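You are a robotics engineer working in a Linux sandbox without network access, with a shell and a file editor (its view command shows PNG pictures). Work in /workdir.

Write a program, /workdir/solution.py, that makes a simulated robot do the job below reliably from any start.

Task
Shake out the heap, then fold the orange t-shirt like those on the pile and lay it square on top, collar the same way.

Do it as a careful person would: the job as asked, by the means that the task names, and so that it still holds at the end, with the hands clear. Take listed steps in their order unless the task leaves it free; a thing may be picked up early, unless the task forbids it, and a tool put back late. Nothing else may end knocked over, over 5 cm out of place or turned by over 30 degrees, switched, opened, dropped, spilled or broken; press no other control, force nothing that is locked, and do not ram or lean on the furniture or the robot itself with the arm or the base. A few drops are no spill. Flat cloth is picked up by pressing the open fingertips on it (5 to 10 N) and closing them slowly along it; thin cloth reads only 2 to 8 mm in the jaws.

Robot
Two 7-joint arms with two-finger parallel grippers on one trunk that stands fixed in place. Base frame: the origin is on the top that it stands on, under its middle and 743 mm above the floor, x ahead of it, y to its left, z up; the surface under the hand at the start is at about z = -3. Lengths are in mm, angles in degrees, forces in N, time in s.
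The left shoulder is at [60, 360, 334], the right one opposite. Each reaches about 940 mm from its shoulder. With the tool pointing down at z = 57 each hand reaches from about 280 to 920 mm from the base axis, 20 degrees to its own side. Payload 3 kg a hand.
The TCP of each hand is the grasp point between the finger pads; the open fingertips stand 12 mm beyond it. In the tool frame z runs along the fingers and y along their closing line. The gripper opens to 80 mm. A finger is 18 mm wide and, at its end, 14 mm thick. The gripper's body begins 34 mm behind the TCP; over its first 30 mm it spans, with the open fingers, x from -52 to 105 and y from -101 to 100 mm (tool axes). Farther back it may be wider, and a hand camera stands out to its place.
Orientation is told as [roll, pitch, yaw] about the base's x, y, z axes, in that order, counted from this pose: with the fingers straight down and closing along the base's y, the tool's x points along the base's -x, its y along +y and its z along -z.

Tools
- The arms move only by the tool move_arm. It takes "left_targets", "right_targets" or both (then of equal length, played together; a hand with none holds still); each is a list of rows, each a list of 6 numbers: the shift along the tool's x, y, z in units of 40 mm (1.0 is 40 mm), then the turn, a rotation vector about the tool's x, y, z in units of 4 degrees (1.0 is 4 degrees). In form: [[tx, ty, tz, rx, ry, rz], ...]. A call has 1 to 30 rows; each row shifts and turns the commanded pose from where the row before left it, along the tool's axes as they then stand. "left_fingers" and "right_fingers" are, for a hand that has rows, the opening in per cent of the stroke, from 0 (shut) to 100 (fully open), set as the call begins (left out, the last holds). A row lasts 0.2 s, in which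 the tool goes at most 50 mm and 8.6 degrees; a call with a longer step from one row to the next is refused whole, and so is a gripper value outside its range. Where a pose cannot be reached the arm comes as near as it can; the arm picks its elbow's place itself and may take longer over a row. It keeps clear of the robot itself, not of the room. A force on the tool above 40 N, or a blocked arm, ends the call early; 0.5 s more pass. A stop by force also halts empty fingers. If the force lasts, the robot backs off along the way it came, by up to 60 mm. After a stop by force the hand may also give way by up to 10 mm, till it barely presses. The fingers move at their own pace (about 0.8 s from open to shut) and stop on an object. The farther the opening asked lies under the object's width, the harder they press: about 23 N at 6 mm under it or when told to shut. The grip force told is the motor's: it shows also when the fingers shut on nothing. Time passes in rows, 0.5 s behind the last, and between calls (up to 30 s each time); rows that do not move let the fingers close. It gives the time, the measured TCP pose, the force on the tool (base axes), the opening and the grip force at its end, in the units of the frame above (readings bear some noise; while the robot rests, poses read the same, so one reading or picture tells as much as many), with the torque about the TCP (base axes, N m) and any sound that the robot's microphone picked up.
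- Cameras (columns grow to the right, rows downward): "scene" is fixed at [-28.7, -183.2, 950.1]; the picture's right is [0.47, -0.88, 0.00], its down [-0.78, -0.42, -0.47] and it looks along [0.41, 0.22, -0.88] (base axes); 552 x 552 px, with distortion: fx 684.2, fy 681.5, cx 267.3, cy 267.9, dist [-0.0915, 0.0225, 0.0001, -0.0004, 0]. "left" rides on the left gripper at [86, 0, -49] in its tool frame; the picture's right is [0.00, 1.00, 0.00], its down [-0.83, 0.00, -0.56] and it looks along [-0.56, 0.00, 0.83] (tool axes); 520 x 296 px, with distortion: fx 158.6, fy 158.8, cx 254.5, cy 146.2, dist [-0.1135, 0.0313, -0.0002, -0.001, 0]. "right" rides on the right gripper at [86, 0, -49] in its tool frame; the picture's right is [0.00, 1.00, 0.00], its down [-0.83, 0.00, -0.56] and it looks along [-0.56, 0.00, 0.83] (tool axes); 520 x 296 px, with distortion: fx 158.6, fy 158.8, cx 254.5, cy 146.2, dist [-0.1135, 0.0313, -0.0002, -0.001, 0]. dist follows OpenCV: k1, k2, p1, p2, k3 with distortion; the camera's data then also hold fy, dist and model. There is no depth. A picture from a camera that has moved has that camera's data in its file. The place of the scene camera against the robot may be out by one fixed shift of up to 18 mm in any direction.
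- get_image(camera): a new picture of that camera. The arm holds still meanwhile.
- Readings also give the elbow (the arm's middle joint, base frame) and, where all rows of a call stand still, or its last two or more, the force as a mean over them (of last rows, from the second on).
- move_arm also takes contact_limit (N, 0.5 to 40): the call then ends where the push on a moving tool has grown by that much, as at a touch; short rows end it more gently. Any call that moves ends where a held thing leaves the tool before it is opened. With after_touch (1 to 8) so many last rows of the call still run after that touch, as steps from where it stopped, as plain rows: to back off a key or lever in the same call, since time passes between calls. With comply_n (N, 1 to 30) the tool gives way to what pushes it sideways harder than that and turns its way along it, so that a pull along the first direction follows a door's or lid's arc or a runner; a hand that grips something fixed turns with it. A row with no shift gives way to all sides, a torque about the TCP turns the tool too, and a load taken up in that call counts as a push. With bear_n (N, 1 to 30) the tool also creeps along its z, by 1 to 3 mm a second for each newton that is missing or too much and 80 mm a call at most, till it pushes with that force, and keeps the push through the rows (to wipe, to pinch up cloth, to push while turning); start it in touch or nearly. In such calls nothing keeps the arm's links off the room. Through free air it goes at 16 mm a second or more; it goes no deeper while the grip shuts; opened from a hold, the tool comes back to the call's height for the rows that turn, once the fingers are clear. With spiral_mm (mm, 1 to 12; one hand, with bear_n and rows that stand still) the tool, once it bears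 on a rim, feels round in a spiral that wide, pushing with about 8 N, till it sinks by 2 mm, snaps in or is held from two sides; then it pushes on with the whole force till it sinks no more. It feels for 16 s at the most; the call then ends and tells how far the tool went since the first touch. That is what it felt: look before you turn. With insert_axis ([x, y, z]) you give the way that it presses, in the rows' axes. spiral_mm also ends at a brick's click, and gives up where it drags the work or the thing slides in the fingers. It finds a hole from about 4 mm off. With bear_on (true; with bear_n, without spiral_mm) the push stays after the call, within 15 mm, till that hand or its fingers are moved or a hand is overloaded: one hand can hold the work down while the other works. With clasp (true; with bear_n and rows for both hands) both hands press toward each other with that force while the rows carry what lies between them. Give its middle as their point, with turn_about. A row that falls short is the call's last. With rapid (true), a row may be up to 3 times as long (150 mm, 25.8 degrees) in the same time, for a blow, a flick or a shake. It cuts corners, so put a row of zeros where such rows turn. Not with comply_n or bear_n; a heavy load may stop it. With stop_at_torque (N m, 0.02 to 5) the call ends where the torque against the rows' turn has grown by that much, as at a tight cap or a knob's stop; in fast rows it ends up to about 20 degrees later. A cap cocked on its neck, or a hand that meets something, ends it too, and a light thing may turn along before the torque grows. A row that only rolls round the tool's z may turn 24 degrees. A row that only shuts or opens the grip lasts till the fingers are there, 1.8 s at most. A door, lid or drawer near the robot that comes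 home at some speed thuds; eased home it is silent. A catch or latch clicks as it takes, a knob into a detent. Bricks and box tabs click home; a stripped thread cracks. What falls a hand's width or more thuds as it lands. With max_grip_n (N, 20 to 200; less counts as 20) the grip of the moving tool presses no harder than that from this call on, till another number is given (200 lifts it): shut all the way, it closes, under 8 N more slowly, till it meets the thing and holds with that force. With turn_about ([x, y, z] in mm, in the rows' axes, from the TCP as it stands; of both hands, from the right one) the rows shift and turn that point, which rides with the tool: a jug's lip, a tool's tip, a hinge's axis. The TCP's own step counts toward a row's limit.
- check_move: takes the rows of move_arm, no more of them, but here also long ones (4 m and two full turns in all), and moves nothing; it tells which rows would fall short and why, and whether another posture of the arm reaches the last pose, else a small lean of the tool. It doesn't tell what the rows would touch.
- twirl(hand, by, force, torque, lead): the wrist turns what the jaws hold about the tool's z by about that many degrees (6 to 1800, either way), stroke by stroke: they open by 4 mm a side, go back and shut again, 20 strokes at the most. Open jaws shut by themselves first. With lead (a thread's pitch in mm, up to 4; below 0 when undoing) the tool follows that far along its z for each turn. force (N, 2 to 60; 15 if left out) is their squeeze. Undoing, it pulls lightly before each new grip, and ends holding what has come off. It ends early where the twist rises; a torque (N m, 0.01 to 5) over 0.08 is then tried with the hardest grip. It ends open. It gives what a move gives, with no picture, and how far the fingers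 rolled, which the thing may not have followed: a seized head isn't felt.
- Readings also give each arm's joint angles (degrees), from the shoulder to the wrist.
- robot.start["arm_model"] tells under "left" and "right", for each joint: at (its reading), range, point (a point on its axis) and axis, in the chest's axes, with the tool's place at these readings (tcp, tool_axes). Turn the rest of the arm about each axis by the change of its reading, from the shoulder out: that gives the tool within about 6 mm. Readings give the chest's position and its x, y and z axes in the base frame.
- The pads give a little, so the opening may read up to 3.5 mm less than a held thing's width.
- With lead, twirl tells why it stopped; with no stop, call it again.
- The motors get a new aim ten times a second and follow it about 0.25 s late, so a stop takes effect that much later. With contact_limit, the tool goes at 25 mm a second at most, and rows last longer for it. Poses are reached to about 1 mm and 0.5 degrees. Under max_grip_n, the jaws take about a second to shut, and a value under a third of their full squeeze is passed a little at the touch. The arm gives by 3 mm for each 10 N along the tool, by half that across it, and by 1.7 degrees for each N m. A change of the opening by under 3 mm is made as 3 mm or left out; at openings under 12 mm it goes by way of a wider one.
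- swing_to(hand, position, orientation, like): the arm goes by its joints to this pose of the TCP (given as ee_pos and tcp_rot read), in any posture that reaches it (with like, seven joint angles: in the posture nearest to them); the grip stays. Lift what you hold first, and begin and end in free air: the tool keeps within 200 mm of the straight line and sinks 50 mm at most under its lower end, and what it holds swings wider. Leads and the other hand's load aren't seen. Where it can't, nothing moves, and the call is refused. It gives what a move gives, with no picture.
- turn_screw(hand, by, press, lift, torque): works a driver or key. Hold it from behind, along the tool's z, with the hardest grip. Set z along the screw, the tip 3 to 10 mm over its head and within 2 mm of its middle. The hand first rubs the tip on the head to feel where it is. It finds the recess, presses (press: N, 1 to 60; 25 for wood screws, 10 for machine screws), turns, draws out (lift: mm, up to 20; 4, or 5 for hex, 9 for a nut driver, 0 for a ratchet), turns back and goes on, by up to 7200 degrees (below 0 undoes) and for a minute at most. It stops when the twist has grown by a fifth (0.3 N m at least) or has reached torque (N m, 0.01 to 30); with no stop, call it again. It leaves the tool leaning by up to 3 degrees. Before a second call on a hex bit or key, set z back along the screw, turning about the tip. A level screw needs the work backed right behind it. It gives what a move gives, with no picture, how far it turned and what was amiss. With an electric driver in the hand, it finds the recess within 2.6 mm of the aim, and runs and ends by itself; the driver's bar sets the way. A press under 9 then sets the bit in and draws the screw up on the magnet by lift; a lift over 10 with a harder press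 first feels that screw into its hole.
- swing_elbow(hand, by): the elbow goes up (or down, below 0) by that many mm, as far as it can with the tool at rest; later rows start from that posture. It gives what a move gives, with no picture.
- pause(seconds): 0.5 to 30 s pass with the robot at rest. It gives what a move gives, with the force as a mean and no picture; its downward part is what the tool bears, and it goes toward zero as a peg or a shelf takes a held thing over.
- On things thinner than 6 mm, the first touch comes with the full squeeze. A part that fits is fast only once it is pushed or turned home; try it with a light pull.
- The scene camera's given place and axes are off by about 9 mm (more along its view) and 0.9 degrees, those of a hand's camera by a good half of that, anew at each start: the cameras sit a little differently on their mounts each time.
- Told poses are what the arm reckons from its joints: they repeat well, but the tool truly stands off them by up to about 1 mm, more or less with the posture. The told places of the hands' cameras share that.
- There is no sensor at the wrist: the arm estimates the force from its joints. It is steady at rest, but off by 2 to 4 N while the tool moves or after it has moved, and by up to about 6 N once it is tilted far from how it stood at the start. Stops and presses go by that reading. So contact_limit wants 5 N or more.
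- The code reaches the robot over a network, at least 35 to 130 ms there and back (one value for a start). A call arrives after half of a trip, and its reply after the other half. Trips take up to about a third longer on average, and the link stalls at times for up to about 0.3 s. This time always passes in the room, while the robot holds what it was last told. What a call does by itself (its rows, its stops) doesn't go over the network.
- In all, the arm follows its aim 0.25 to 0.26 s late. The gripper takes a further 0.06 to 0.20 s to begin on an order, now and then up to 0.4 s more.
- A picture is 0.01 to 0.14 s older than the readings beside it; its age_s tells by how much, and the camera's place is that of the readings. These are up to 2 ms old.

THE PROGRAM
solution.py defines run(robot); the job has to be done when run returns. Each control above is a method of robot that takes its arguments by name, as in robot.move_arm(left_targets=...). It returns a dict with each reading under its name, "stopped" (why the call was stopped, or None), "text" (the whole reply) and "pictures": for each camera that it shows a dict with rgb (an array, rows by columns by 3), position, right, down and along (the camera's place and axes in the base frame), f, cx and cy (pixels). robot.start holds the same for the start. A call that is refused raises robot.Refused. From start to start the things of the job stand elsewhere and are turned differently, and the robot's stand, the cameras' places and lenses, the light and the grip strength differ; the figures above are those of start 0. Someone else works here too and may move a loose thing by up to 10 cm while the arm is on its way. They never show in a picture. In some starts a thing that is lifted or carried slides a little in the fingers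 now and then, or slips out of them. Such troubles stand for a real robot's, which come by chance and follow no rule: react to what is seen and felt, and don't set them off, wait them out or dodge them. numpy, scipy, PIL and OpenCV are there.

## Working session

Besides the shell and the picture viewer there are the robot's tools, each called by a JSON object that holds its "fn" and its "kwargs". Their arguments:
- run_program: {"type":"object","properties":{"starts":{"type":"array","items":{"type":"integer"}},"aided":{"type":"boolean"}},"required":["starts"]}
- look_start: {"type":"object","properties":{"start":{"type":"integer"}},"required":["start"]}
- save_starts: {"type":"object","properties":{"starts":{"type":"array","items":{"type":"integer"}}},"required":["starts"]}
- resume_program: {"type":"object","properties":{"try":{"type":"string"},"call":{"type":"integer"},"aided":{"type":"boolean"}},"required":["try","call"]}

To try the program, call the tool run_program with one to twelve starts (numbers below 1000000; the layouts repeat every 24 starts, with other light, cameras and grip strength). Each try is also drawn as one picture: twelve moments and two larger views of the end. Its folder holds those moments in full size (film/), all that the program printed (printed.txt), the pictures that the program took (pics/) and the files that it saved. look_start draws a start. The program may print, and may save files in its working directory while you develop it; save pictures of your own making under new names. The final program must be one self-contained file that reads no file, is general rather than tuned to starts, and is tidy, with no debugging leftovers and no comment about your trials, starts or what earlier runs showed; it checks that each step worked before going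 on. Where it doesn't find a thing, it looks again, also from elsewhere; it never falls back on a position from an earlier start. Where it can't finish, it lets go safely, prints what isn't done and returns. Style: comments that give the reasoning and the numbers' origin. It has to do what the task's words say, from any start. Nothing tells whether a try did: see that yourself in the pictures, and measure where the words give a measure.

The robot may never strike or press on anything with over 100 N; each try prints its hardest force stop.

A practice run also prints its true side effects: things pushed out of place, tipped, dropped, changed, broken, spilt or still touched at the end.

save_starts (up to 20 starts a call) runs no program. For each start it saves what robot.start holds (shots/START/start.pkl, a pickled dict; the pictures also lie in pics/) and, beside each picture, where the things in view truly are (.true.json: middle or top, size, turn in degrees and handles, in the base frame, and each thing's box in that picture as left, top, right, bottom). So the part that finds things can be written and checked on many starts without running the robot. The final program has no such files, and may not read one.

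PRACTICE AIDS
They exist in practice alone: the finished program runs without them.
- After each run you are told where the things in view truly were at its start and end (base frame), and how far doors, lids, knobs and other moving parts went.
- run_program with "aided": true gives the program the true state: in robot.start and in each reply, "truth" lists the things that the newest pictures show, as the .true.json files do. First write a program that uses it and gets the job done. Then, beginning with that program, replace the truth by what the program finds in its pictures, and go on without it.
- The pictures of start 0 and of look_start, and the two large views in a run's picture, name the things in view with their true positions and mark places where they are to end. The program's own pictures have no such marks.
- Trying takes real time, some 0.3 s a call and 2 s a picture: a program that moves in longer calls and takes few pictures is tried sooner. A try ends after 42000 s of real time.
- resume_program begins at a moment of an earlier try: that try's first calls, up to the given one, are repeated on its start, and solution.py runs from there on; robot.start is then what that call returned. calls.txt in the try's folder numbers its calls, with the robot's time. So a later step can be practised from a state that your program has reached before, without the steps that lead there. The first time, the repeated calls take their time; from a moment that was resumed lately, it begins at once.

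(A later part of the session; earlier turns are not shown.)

View /workdir/view/a.jpg

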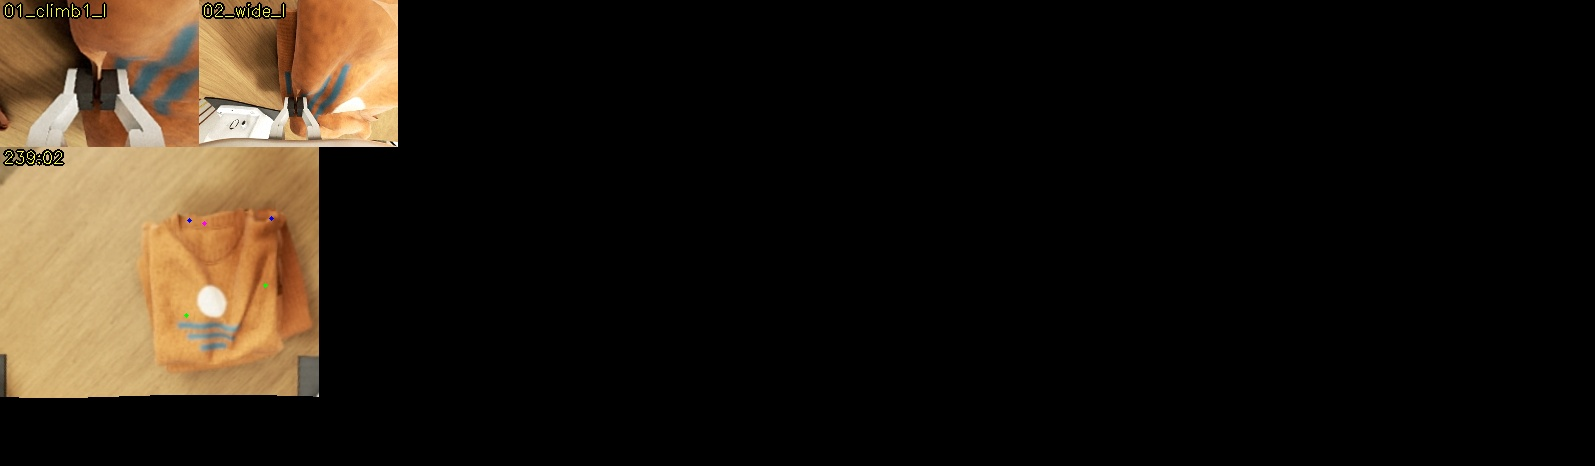

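```bash
cd /workdir
ls runs/024_start239/pics/*.png | tr '\n' ' ' | sed 's/runs.024_start239.pics.//g'; p=runs/024_start239/pics; python3 - <<'E'
import sys,glob,cv2; sys.path.insert(0,'dev')
from tile import tile
from geo import *
fs=sorted(glob.glob('runs/024_start239/pics/*right.png'))[-11:]
ims=[]
for f in fs:
    p=load(f); uv,_=project(p,[350,-100,40]); u,v=np.int32(uv); im=cv2.getRectSubPix(cv2.imread(f),(130,90) if f!=fs[-1] else (260,180),(int(u),int(v)+(f==fs[-1])*30))
    ims.append(cv2.resize(im,(390,270),interpolation=cv2.INTER_CUBIC))
tile(ims,4,'view/a.jpg',[f[-13:] for f in fs])
fs=sorted(glob.glob('runs/024_start239/pics/*left.png'))[-11:]
tile([cv2.resize(cv2.imread(f),None,fx=.75,fy=.75) for f in fs],4,'view/b.jpg',[f[-13:] for f in fs])
E
```

```text
208_right.png 218_left.png 219_right.png 220_right.png 229_left.png 230_right.png 232_left.png 233_right.png 234_scene.png 236_left.png 237_right.png 238_scene.png 240_left.png 241_right.png 242_scene.png 244_left.png 245_right.png 246_scene.png 248_left.png 249_right.png 250_scene.png 252_left.png 253_right.png 254_scene.png 257_left.png 258_right.png 259_scene.png 261_left.png 262_right.png 263_scene.png 265_left.png 266_right.png 267_scene.png 269_left.png 270_right.png 271_scene.png 273_left.png 278_right.png 
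```

View /workdir/view/a.jpg

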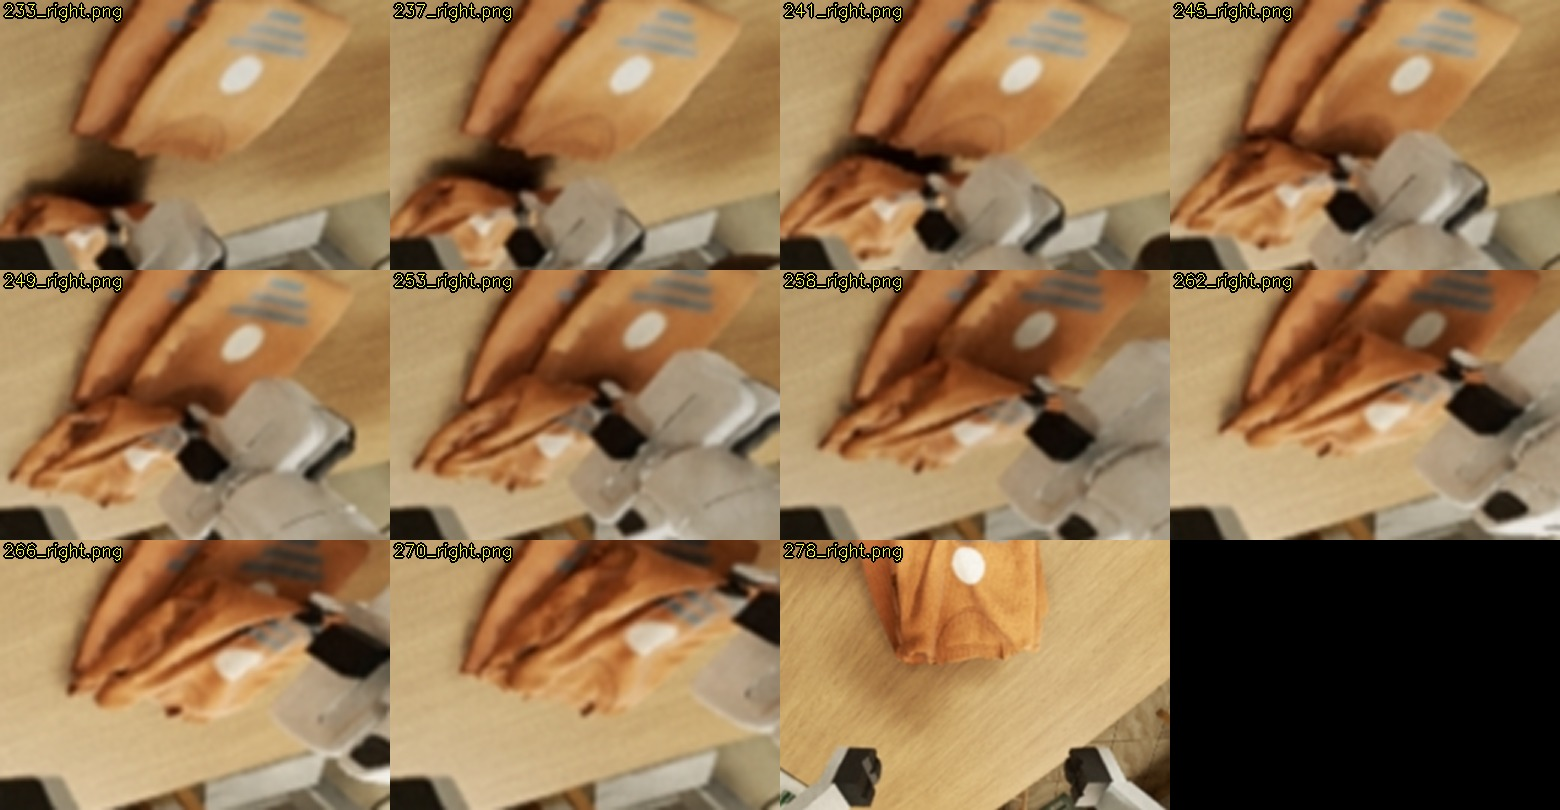

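```bash
cd /workdir && cat > dev/judge.py <<'E'
import sys,pickle,glob; sys.path.insert(0,'/workdir/dev')
import numpy as np
def judge(T):
    s,p=T['shirt'],T['pile']; c=np.array(s['corners'])[:,:2]; a=np.radians(p['yaw']+90); R=np.array([[np.cos(a),np.sin(a)],[-np.sin(a),np.cos(a)]])
    l=(c-p['centre'][:2])@R.T; e=[l[1]-l[0],l[2]-l[1]]; e.sort(key=lambda v:-abs(v[0])); ang=(np.degrees(np.arctan2(e[0][1],e[0][0]))+90)%180-90
    n=(np.array(s['neck'][:2])-p['centre'][:2])@R.T
    return 'size %.0fx%.0f mid %s turn %.0f x[%.0f %.0f] y[%.0f %.0f] neck %s top %.0f open %.2f'%(np.linalg.norm(e[0]),np.linalg.norm(e[1]),l.mean(0).round(),ang,l[:,0].min(),l[:,0].max(),l[:,1].min(),l[:,1].max(),n.round(),s['top_z'],s['lies_open'])
if __name__=='__main__':
    for f in sys.argv[1:]: print(f[5:],judge(pickle.load(open(f,'rb'))['truth']))
E
python3 dev/judge.py runs/023*/look0[23].pkl runs/024*/look*.pkl runs/014*/look04.pkl runs/019*/look*pkl;  python3 dev/orth.py view/a.jpg 270 -110 180 52 600 runs/024_start239/pics/278_right.png runs/024_start239/pics/219_right.png
```

```text
023_start239/look02.pkl size 207x210 mid [359.  81.] turn 44 x[213 520] y[-76 233] neck [447.  -0.] top 31 open 0.29
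023_start239/look03.pkl size 205x209 mid [364.  57.] turn -32 x[226 516] y[-96 201] neck [476.  16.] top 31 open 0.29
024_start239/look01.pkl size 205x209 mid [296. -56.] turn -6 x[187 409] y[-177 61] neck [415. -43.] top 31 open 0.29
024_start239/look02.pkl size 214x192 mid [ 18. -17.] turn -16 x[-98 142] y[-151 97] neck [126. -26.] top 74 open 0.28
014_start239/look04.pkl size 230x206 mid [153. 318.] turn -44 x[-2 309] y[165 473] neck [ 65. 411.] top 33 open 0.30
019_start239/look01.pkl size 230x208 mid [156. 317.] turn -46 x[3 309] y[160 472] neck [ 73. 411.] top 36 open 0.31
019_start239/look02.pkl size 209x234 mid [ 28. 259.] turn 1 x[-78 132] y[141 375] neck [ 38. 385.] top 35 open 0.30
019_start239/look03.pkl size 201x186 mid [13. 89.] turn 2 x[-99 127] y[-14 209] neck [  6. 201.] top 77 open 0.27
```

View /workdir/view/a.jpg

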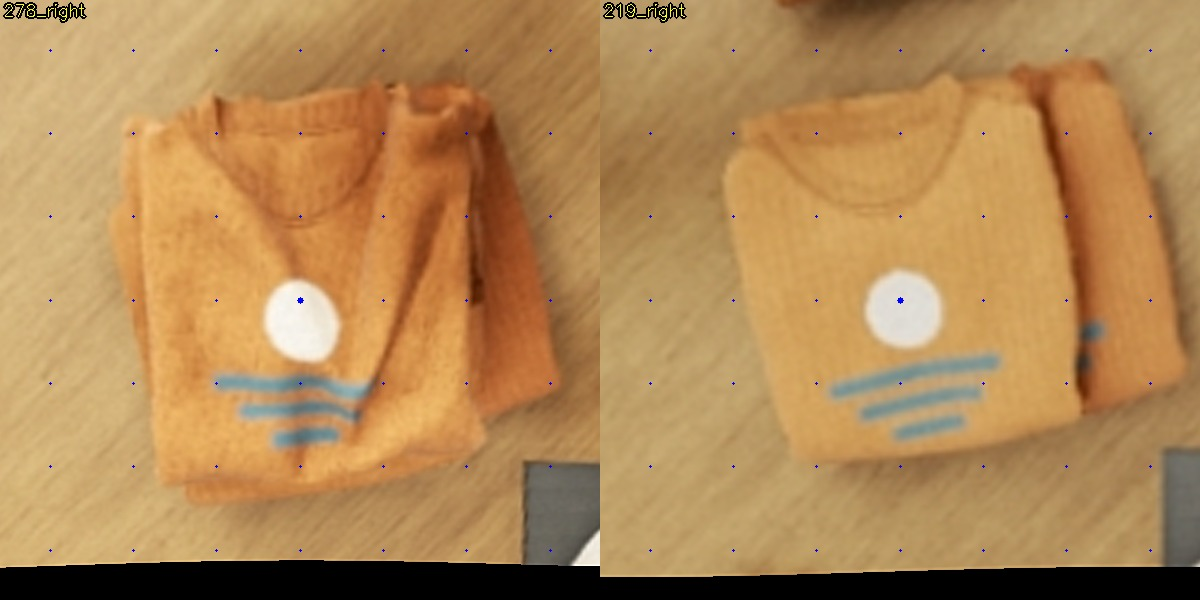

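```bash
cd /workdir && grep "press_slide" runs/023_start239/log.txt | sed 's/stopped.*the  //' | cut -c1-200; tail -1 runs/024_start239/calls.txt
cat > dev/e11.py <<'E'
def run(robot):
    job=Job(robot); a=job.arms; restore(job,'024_start239/look02.pkl'); real='runs' in os.getcwd()
    try:
        f=Frame((277,-117),2); pile=Frame((261,-101),13)
        for g in (pile,Frame(pile.origin,13+90),pile):
            press_slide(job,f,g,'right',78); f=g; view(job,pile.origin-(60,0),'end'); log(truth(job))
    except Exception as e:
        log(traceback.format_exc()); print(repr(e))
E
sed -i 's/o=(-20,0)/o=(-10,0)/' dev/lib1.py; bash dev/build.sh dev/hook.py dev/lib1.py dev/e11.py && LOOK=023_start239/look03.pkl python3 dev/fake.py 239
```

```text
[196s] t=278.6 run>press_slide 7 80   r:[550.9, -76.8, 34.1, -9.5, 0.1, 0.1] F[-1.1, 1.5, -1.1] w79.9
[241s] t=281.9 press_slide>touch 26 None {'contact_limit': 6} stopped in row 14 (right hand): the force on the tool changed by as much as was asked; the r:[551.5, -76.5, 20.9, -9.5, 0.0, 0.0] F[-1.6, 
[289s] t=284.8 run>press_slide 11 None   r:[570.6, -96.6, 19.6, 14.5, -0.2, 0.2] F[-1.3, 2.4, 4.7] w79.9
[303s] t=286.3 run>press_slide 4 None   r:[570.6, -98.4, 129.2, 15.0, 0.1, -0.2] F[-1.6, 1.9, -2.2] w79.9
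[313s] t=297.3 run>press_slide 5 80   l:[316.5, -374.1, 58.8, 38.3, 3.2, -0.2] F[-0.1, 0.7, 1.1] w79.9
[317s] t=300.0 press_slide>touch 25 None {'contact_limit': 6} l:[316.6, -374.2, 48.0, 38.4, 3.2, -0.1] F[0.9, -0.3, 2.1] w79.9
[325s] t=303.7 run>press_slide 15 None   l:[281.8, -174.5, 47.2, 14.7, 0.4, -0.1] F[0.4, -2.1, 3.6] w79.9
[327s] t=305.1 run>press_slide 4 None   l:[280.3, -175.5, 155.8, 15.2, -0.4, 0.1] F[0.2, 0.1, 0.4] w79.9
237 373.0 s get_image
239 0.1
```

{"fn": "resume_program", "kwargs": {"try": "024_start239", "call": 237, "aided": true}}

```text
start 239: the program ran to its end; ended at 434 s after 32 calls; force stops 0; side effects: small tee pile was pushed out of place; small tee pile was pushed out of place; picture: runs/025_start239/film.png
truly, at the start (base frame, mm): orange t-shirt middle [167.0, 23.0, 32.0], its own corners (two of the hem, then the upper outer ends) [[230.0, 4.0, -2.0], [160.0, -2.0, -2.0], [95.0, 93.0, 1.0], [170.0, 67.0, -2.0]], the middle of its top edge [174.0, 53.0, 65.0], 17% lying open; folded orange t-shirt middle [332.0, -362.0, 28.0], turned -52.0 degrees; folded orange t-shirt middle [349.0, -368.0, 7.0], turned -55.0 degrees
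truly, at the end (base frame, mm): orange t-shirt middle [274.0, -105.0, 50.0], its own corners (two of the hem, then the upper outer ends) [[396.0, -67.0, 35.0], [404.0, -211.0, 32.0], [275.0, -211.0, 54.0], [233.0, -61.0, 47.0]], the middle of its top edge [375.0, -72.0, 48.0], 29% lying open; folded orange t-shirt middle [261.0, -100.0, 28.0], turned -78.0 degrees; folded orange t-shirt middle [291.0, -155.0, 7.0], turned -73.0 degrees
```

```bash
cd /workdir && d=runs/025_start239; grep "pile" $d/log.txt | cut -c1-200; python3 dev/judge.py $d/look*; ls $d/pics/*png; python3 dev/orth.py view/a.jpg 261 -101 190 52 500 $(ls $d/pics/*right.png | tail -6 | sed -n '1p;3p;5p')
```

```text
[456s] {'pile': (array([ 260., -102.,   28.]), -77.0), 'low': (array([ 291., -155.,    7.]), -73.0), 'shirt': (array([ 274., -109.,   49.]), None)}
[689s] {'pile': (array([ 260., -102.,   28.]), -77.0), 'low': (array([ 291., -155.,    7.]), -73.0), 'shirt': (array([ 275., -113.,   50.]), None)}
[944s] {'pile': (array([ 261., -100.,   28.]), -78.0), 'low': (array([ 291., -155.,    7.]), -73.0), 'shirt': (array([ 274., -105.,   50.]), None)}
025_start239/look01.pkl size 215x193 mid [ 17. -16.] turn -15 x[-98 141] y[-149 99] neck [123. -15.] top 79 open 0.28
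025_start239/look02.pkl size 187x182 mid [ 23. -25.] turn -4 x[-106 134] y[-136 108] neck [101.  42.] top 94 open 0.27
025_start239/look03.pkl size 219x208 mid [ 21. -13.] turn -12 x[-97 134] y[-145 107] neck [117.   4.] top 87 open 0.29
runs/025_start239/pics/281_right.png
runs/025_start239/pics/291_right.png
runs/025_start239/pics/292_right.png
runs/025_start239/pics/303_right.png
runs/025_start239/pics/304_right.png
runs/025_start239/pics/315_right.png
runs/025_start239/pics/316_right.png
```

View /workdir/view/a.jpg

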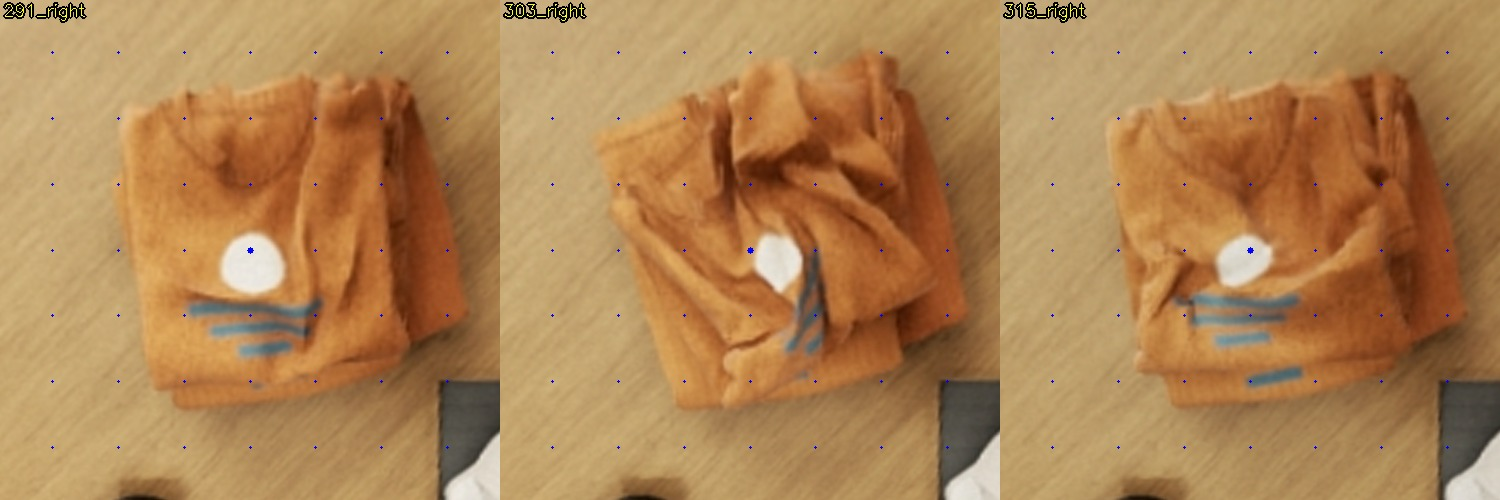

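```bash
cd /workdir
ls runs/014_start239/snap* runs/01[5-8]_start239/snap* | grep "hang" | tr '\n' ' '; python3 - <<'E'
import sys,glob,cv2; sys.path.insert(0,'dev')
from tile import tile
from show import draw
fs=sorted(glob.glob('runs/014_start239/snap*foldhang*'))+sorted(glob.glob('runs/014_start239/snap*foldlaid*'))
ims=[cv2.resize(cv2.imread(f),(390,300)) for f in fs]; n=[f[-18:] for f in fs]
for f in ['runs/014_start239/look05.pkl']+[sorted(glob.glob(f'runs/01{k}_start239/look*.pkl'))[-1] for k in (6,7,8)]:
    im,t=draw(f,300,False,200); ims.append(im); n.append(f[5:8]+t)
tile(ims,4,'view/a.jpg',n)
E
cat dev/e7.py | tail -36
```

```text
runs/014_start239/snap14_foldhang_l.png runs/014_start239/snap15_foldhang_r.png runs/014_start239/snap16_foldhang_s.png runs/014_start239/snap19_openhang_l.png runs/014_start239/snap20_openhang_r.png runs/014_start239/snap21_openhang_s.png runs/015_start239/snap04_fold2hang_l.png runs/015_start239/snap05_fold2hang_r.png runs/016_start239/snap05_open2hang_l.png runs/016_start239/snap06_open2hang_r.png runs/017_start239/snap04_acrosshang_l.png runs/017_start239/snap05_acrosshang_r.png runs/018_start239/snap04_alonghang_l.png runs/018_start239/snap05_alonghang_r.png     arms.stay(ways); snap(job,ways,name+'1'); job.check_grip(ways)
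def carry(job,edges,inward,flip,bite,w,L,name,along=False,drag=0):
    z0=job.table_z+12; top=job.table_z; plans=[]; a0=angle_of(inward)+(0 if flip else 180); tilt=(5 if flip else -5)*(not along)
    edges=np.array(edges); edge=edges.mean(0); span=norm(edges[0]-edges[-1])
    for turn in (-30,0,30) if not drag else (0,):
        ah=heading(a0+turn); place=np.array([370,0])+110*ah
        xy=np.array([edge+(bite-w/2*(not along))*inward,edge+bite*inward,edge+(L-10)*inward,edge+(L-10)*inward,place-(L+40)*ah,place-(L+20)*ah,place-15*ah,place])
        z=[z0+8,z0+25,z0+L,top+L+80,top+L+80,top+L-10,top+40,top+26]; t=np.array([tilt,tilt,0,0,0,0,-15,-15])*(not along)
        if drag: xy[1:]=xy[0]-np.linspace(0,drag,7)[:,None]*inward; z=[z0+12]*8; t=[tilt]*8
        an=a0+turn*np.array([0,0,0,0,1,1,1,1])
        plans+=[(margin_parked(x)-abs(turn)/20,x) for x in manned(hold(abreast(xy,an,span),z,an+90*along,t),len(edges))]
    ways=job.get_ready(plans)
    pinch2(job,ways,w,22,inward*.5*(not along),name)
    job.arms.follow({h:x[1:5] for h,x in ways.items()},CALM)
    if not drag: snap(job,HANDS,name+'hang')
    job.arms.follow({h:x[5:] for h,x in ways.items()},CALM)
    x=next(iter(ways.values())); ah=unit(x[-1,:2]-x[-2,:2])
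    if along:
        job.arms.touch({h:raised(x[-1],-20) for h,x in ways.items()}); job.arms.stay(ways,80)
        job.arms.follow({h:raised(x[-1],110) for h,x in ways.items()},CALM)
    else: job.release(ways,ah,36)
    return job.look((370,0))
def corners(cloth,out,back=35):
    e=edge_point(cloth,cloth.middle,out)-back*out; y=left_of(out)
    return [edge_point(cloth,edge_point(cloth,e,s*y)-16*s*y,out) for s in(1,-1)]
def run(robot):
    job=Job(robot); restore(job,'014_start239/look04.pkl'); v=int(os.getcwd().split('/')[-1][:3])-15 if 'runs' in os.getcwd() else int(os.environ['V'])
    try:
        job.views=[View(job.picture(h),job.cameras[h]) for h in HANDS]; cloth=find_cloth(job.views,job.table,job.table_z,job.pile); dump(job); x=heading(174)
        cloth=carry(job,corners(cloth,-x) if v else [edge_point(cloth,cloth.middle,-x)],x,False,28,38,0,'drag',drag=130)
        if v==0: carry(job,corners(cloth,-x),x,True,28,38,235,'fold2')
        if v==1: carry(job,corners(cloth,x,50),-x,True,42,50,215,'open2')
        if v==2: carry(job,[edge_point(cloth,cloth.middle,x)],-x,True,58,62,205,'across')
        if v==3: carry(job,[edge_point(cloth,cloth.middle,x)],-x,True,48,80,205,'along',along=True)
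    except Exception as e:
        log(traceback.format_exc()); print(repr(e))
```

View /workdir/view/a.jpg

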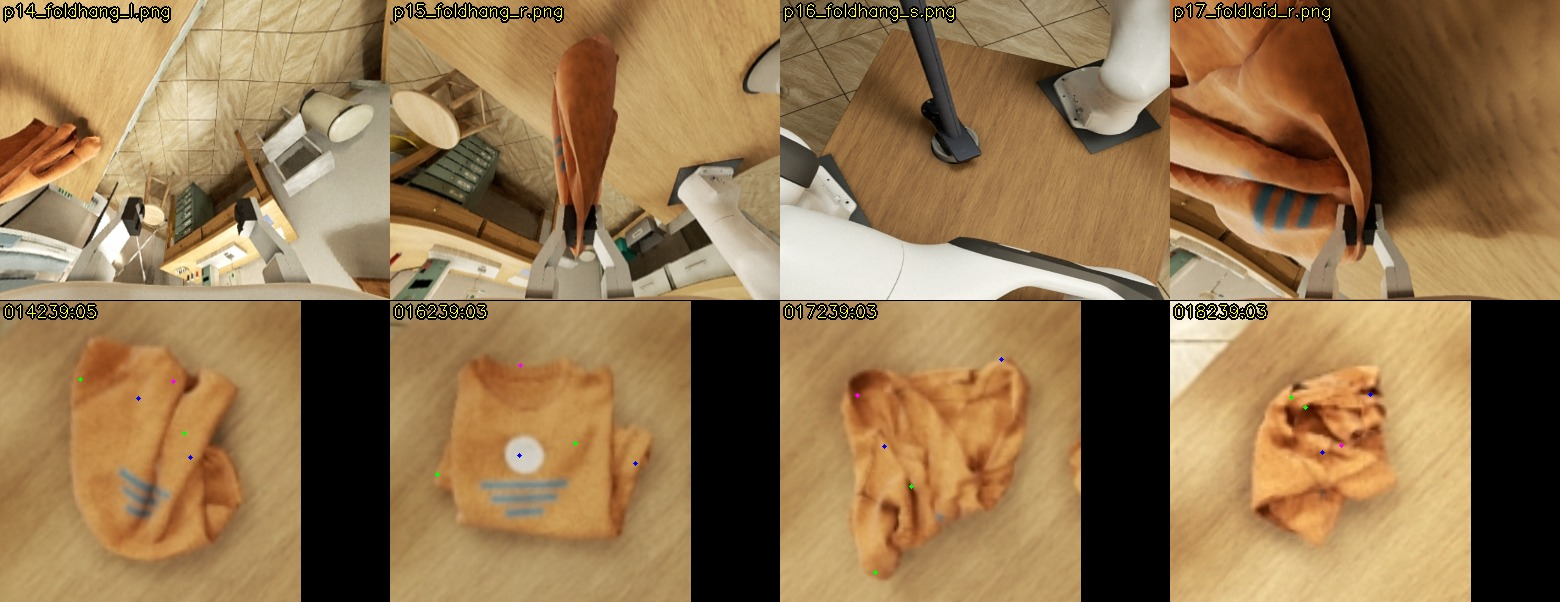

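```bash
cd /workdir && ls shots/16 shots/16/pics; python3 dev/orth.py view/a.jpg -100 -150 300 10 390 $(for s in 5 11 14 15 16 17 18 22; do ls shots/$s/pics/*scene.png; done)
```

```text
shots/16:
pics
start.pkl

shots/16/pics:
000_left.json
000_left.png
000_left.true.json
000_right.json
000_right.png
000_right.true.json
000_scene.json
000_scene.png
000_scene.true.json
```

View /workdir/view/a.jpg

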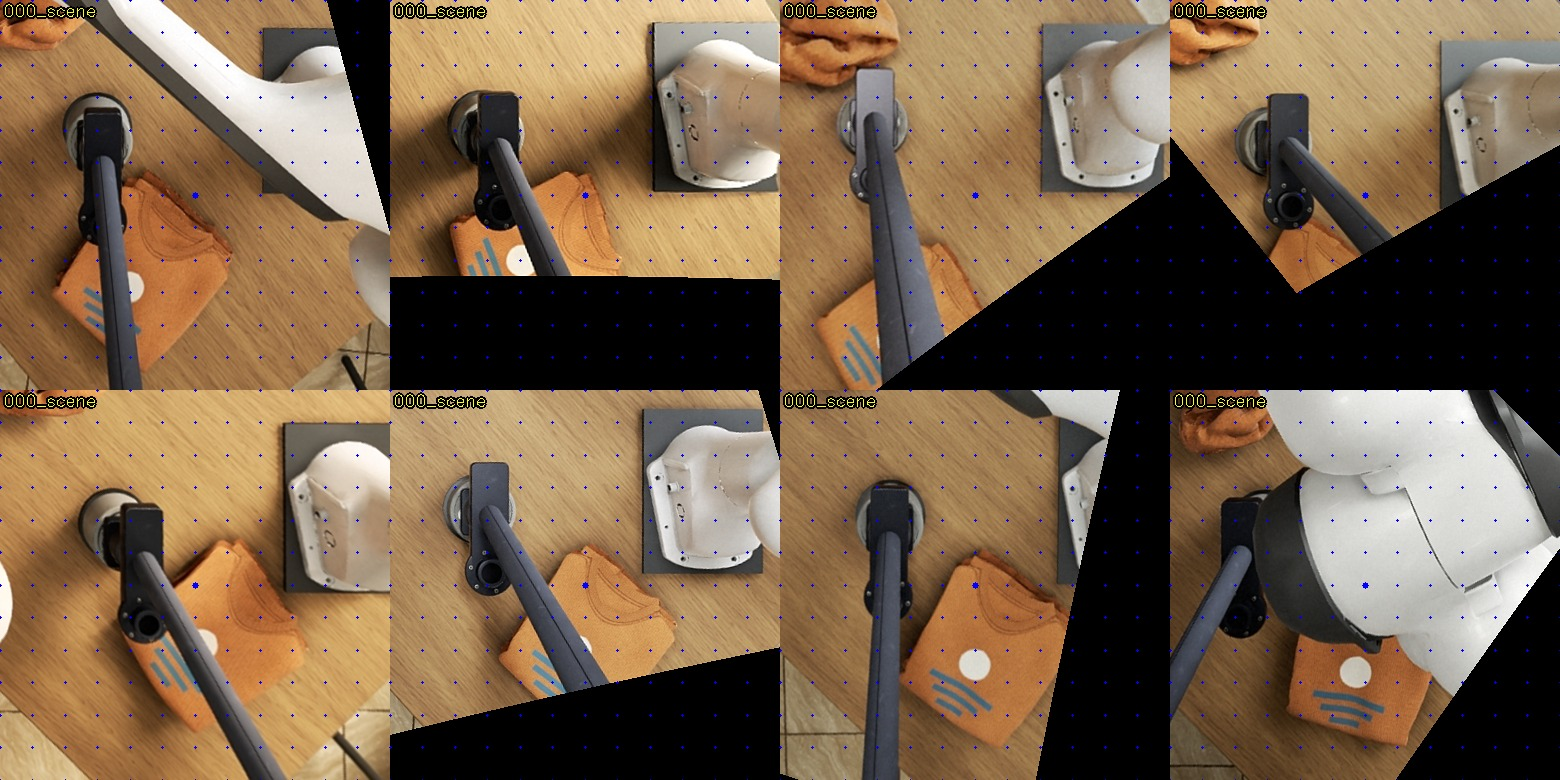

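```bash
cd /workdir
cat > dev/e12.py <<'E'
def run(robot):
    job=Job(robot); a=job.arms; restore(job,'023_start239/look03.pkl'); real='runs' in os.getcwd()
    v=int(os.getcwd().split('/')[-1][:3])-26 if real else int(os.environ['V'])
    try:
        job.views=[View(job.picture(h),job.cameras[h]) for h in HANDS]; cloth=find_cloth(job.views,job.table,job.table_z,job.pile); dump(job)
        f=rect(cloth,12); ys=[(-88,88),(-45,92),(0,0),(-85,-85)][v]; n=1+(v<2); bite,o=((30,42),(38,52))[v>=2]
        e=np.array([edge_point(cloth,f.to_base((0,y)),-f.x) for y in ys]); L=215
        s=np.array([bite-o/2,bite,.7*L,L,L,L-40,L-55,80-40,-20,-35]); z=np.array([8,30,.75*L,L+10,L+70,L+70,L-20,100,30,14])
        H=hold(e+s[:,None,None]*f.x,job.table_z+12+z,f.angle+180+0*s,np.array([-5,-5,0,0,0,0,0,0,-15,-15]))
        if v==1: H[...,4]=-14
        if v==3:
            d=heading(f.angle+40); H=hold(e+(s*np.array([1,1]+[1.3]*8))[:,None,None]*d,job.table_z+12+z*np.array([1,1]+[1.3]*6+[1,1]),f.angle+220+0*s,np.array([-5,-5,0,0,0,0,0,0,-15,-15]))
        ways=job.get_ready([(margin_parked(x),x) for x in manned(H,n)])
        pinch2(job,ways,o,22,f.x*.5,'p')
        a.follow({h:x[1:6] for h,x in ways.items()},CALM); snap(job,HANDS,'hang')
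        a.follow({h:x[6:8] for h,x in ways.items()},CALM)
        if v==1:
            h=max(ways,key=lambda h:f.to_local(ways[h][0,:2])[1]); x=ways.pop(h); a.stay([h],30); a.follow({h:raised(x[7],80)+np.append(60*f.y,[0,0,0,0])},CALM); snap(job,HANDS,'wide')
        a.follow({h:x[8:] for h,x in ways.items()},GENTLE); snap(job,ways,'wide')
        job.release(ways,-f.x,32); job.look(f.origin-(40,0))
    except Exception as e:
        log(traceback.format_exc()); print(repr(e))
E
bash dev/build.sh dev/hook.py dev/lib1.py dev/e12.py && for v in 0 1 2 3; do V=$v LOOK=023_start239/look03.pkl python3 dev/fake.py 239; done
```

```text
239 0.7
239 0.7
239 0.6
239 0.6
```

{"fn": "resume_program", "kwargs": {"try": "023_start239", "call": 169, "aided": true}}

```text
start 239: the program ran to its end; ended at 338 s after 17 calls; force stops 1, the hardest at 42 N; side effects: small tee pile was pushed out of place; small tee pile was pushed out of place; small tee pile is still touched; small tee is still touched; picture: runs/026_start239/film.png
truly, at the start (base frame, mm): orange t-shirt middle [167.0, 23.0, 32.0], its own corners (two of the hem, then the upper outer ends) [[230.0, 4.0, -2.0], [160.0, -2.0, -2.0], [95.0, 93.0, 1.0], [170.0, 67.0, -2.0]], the middle of its top edge [174.0, 53.0, 65.0], 17% lying open; folded orange t-shirt middle [332.0, -362.0, 28.0], turned -52.0 degrees; folded orange t-shirt middle [349.0, -368.0, 7.0], turned -55.0 degrees
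truly, at the end (base frame, mm): orange t-shirt middle [532.0, -100.0, 9.0], its own corners (two of the hem, then the upper outer ends) [[632.0, -39.0, 0.0], [655.0, -197.0, 12.0], [567.0, -171.0, 6.0], [548.0, -86.0, 2.0]], the middle of its top edge [643.0, -59.0, 0.0], 29% lying open; folded orange t-shirt middle [308.0, -247.0, 7.0], turned -70.0 degrees; folded orange t-shirt middle [296.0, -191.0, 28.0], turned -76.0 degrees
Trouble('stopped in row 8 (right hand): the force on the tool passed its limit at 42 N (the readings are from after the stop); the commanded pose is now the measured one')
```

{"fn": "resume_program", "kwargs": {"try": "023_start239", "call": 169, "aided": true}}

```text
start 239: the program ran to its end; ended at 341 s after 21 calls; force stops 1, the hardest at 56 N; side effects: small tee pile was pushed out of place; small tee pile was pushed out of place; small tee pile is still touched; small tee is still touched; picture: runs/027_start239/film.png
truly, at the start (base frame, mm): orange t-shirt middle [167.0, 23.0, 32.0], its own corners (two of the hem, then the upper outer ends) [[230.0, 4.0, -2.0], [160.0, -2.0, -2.0], [95.0, 93.0, 1.0], [170.0, 67.0, -2.0]], the middle of its top edge [174.0, 53.0, 65.0], 17% lying open; folded orange t-shirt middle [332.0, -362.0, 28.0], turned -52.0 degrees; folded orange t-shirt middle [349.0, -368.0, 7.0], turned -55.0 degrees
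truly, at the end (base frame, mm): orange t-shirt middle [534.0, -105.0, 11.0], its own corners (two of the hem, then the upper outer ends) [[635.0, -47.0, 5.0], [635.0, -211.0, 7.0], [554.0, -167.0, 6.0], [561.0, -106.0, 1.0]], the middle of its top edge [651.0, -75.0, -2.0], 28% lying open; folded orange t-shirt middle [295.0, -192.0, 28.0], turned -75.0 degrees; folded orange t-shirt middle [308.0, -247.0, 7.0], turned -69.0 degrees
Trouble('stopped in row 8 (right hand): the force on the tool passed its limit at 56 N (the readings are from after the stop); the commanded pose is now the measured one')
```

{"fn": "resume_program", "kwargs": {"try": "023_start239", "call": 169, "aided": true}}

```text
start 239: the program ran to its end; ended at 345 s after 22 calls; force stops 0; side effects: small tee pile was pushed out of place; small tee pile was pushed out of place; picture: runs/028_start239/film.png
truly, at the start (base frame, mm): orange t-shirt middle [167.0, 23.0, 32.0], its own corners (two of the hem, then the upper outer ends) [[230.0, 4.0, -2.0], [160.0, -2.0, -2.0], [95.0, 93.0, 1.0], [170.0, 67.0, -2.0]], the middle of its top edge [174.0, 53.0, 65.0], 17% lying open; folded orange t-shirt middle [332.0, -362.0, 28.0], turned -52.0 degrees; folded orange t-shirt middle [349.0, -368.0, 7.0], turned -55.0 degrees
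truly, at the end (base frame, mm): orange t-shirt middle [549.0, -103.0, 19.0], its own corners (two of the hem, then the upper outer ends) [[594.0, -41.0, -2.0], [595.0, -126.0, 1.0], [578.0, -164.0, 1.0], [594.0, 12.0, -2.0]], the middle of its top edge [628.0, -75.0, 5.0], 24% lying open
```

{"fn": "resume_program", "kwargs": {"try": "023_start239", "call": 169, "aided": true}}

```text
start 239: the program ran to its end; ended at 351 s after 22 calls; force stops 0; side effects: small tee pile was pushed out of place; small tee pile was pushed out of place; picture: runs/029_start239/film.png
truly, at the start (base frame, mm): orange t-shirt middle [167.0, 23.0, 32.0], its own corners (two of the hem, then the upper outer ends) [[230.0, 4.0, -2.0], [160.0, -2.0, -2.0], [95.0, 93.0, 1.0], [170.0, 67.0, -2.0]], the middle of its top edge [174.0, 53.0, 65.0], 17% lying open; folded orange t-shirt middle [332.0, -362.0, 28.0], turned -52.0 degrees; folded orange t-shirt middle [349.0, -368.0, 7.0], turned -55.0 degrees
truly, at the end (base frame, mm): orange t-shirt middle [545.0, -127.0, 13.0], its own corners (two of the hem, then the upper outer ends) [[541.0, -77.0, -2.0], [644.0, -180.0, 4.0], [552.0, -208.0, 17.0], [551.0, 62.0, -2.0]], the middle of its top edge [661.0, -145.0, 1.0], 32% lying open
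```

```bash
cd /workdir; python3 dev/judge.py runs/02[6-9]*/look02.pkl; for k in 026 027 028 029; do python3 dev/pw.py $k; done; REACH=180 NOFIT=1 python3 dev/show.py view/a.jpg 5 310 runs/026_start239:1 runs/026_start239:-1 runs/027_start239:-1 runs/028_start239:-1 runs/029_start239:-1
```

```text
028_start239/look02.pkl size 224x118 mid [330.  74.] turn -51 x[203 478] y[-75 172] neck [410.  44.] top 56 open 0.24
029_start239/look02.pkl size 328x200 mid [342.  64.] turn 36 x[157 460] y[-94 204] neck [393. -32.] top 45 open 0.32
(42, 1) 6.2(6) 7.2(5)
(42, 1) 5.0(3) 8.6(6)
(52, 1) 5.0(0)
(52, 1) 8.2(4)
```

View /workdir/view/a.jpg

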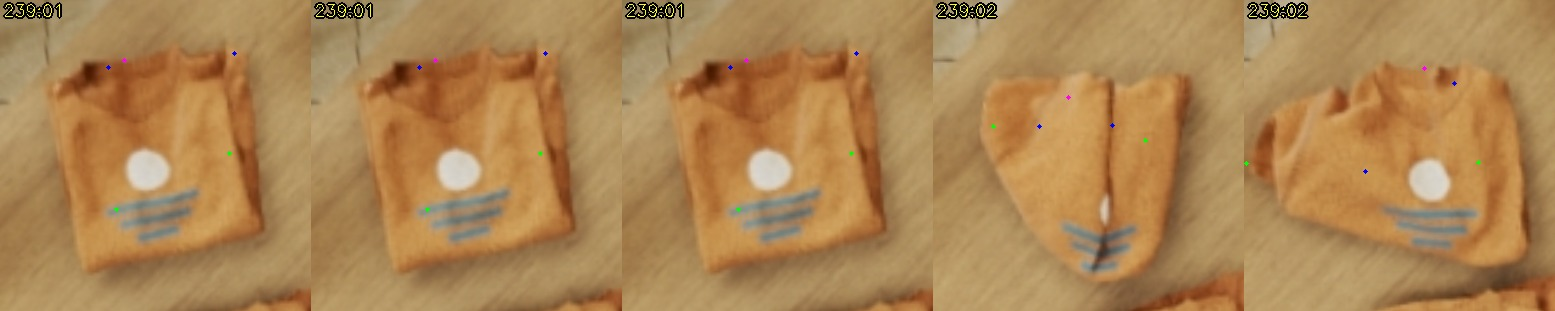

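```bash
cd /workdir && python3 - <<'E'
import sys,glob,cv2; sys.path.insert(0,'dev')
from tile import tile
ims=[];n=[]
for k in (26,27):
    f=cv2.imread(f'runs/0{k}_start239/film.png'); ims.append(cv2.resize(f[610:990,640:],(520,296))); n.append(f'{k} end')
    for s in sorted(glob.glob(f'runs/0{k}_start239/snap*'))[2:]: ims.append(cv2.imread(s)); n.append(s[-14:])
tile(ims,3,'view/a.jpg',n)
E
```

```text
(no output)
```

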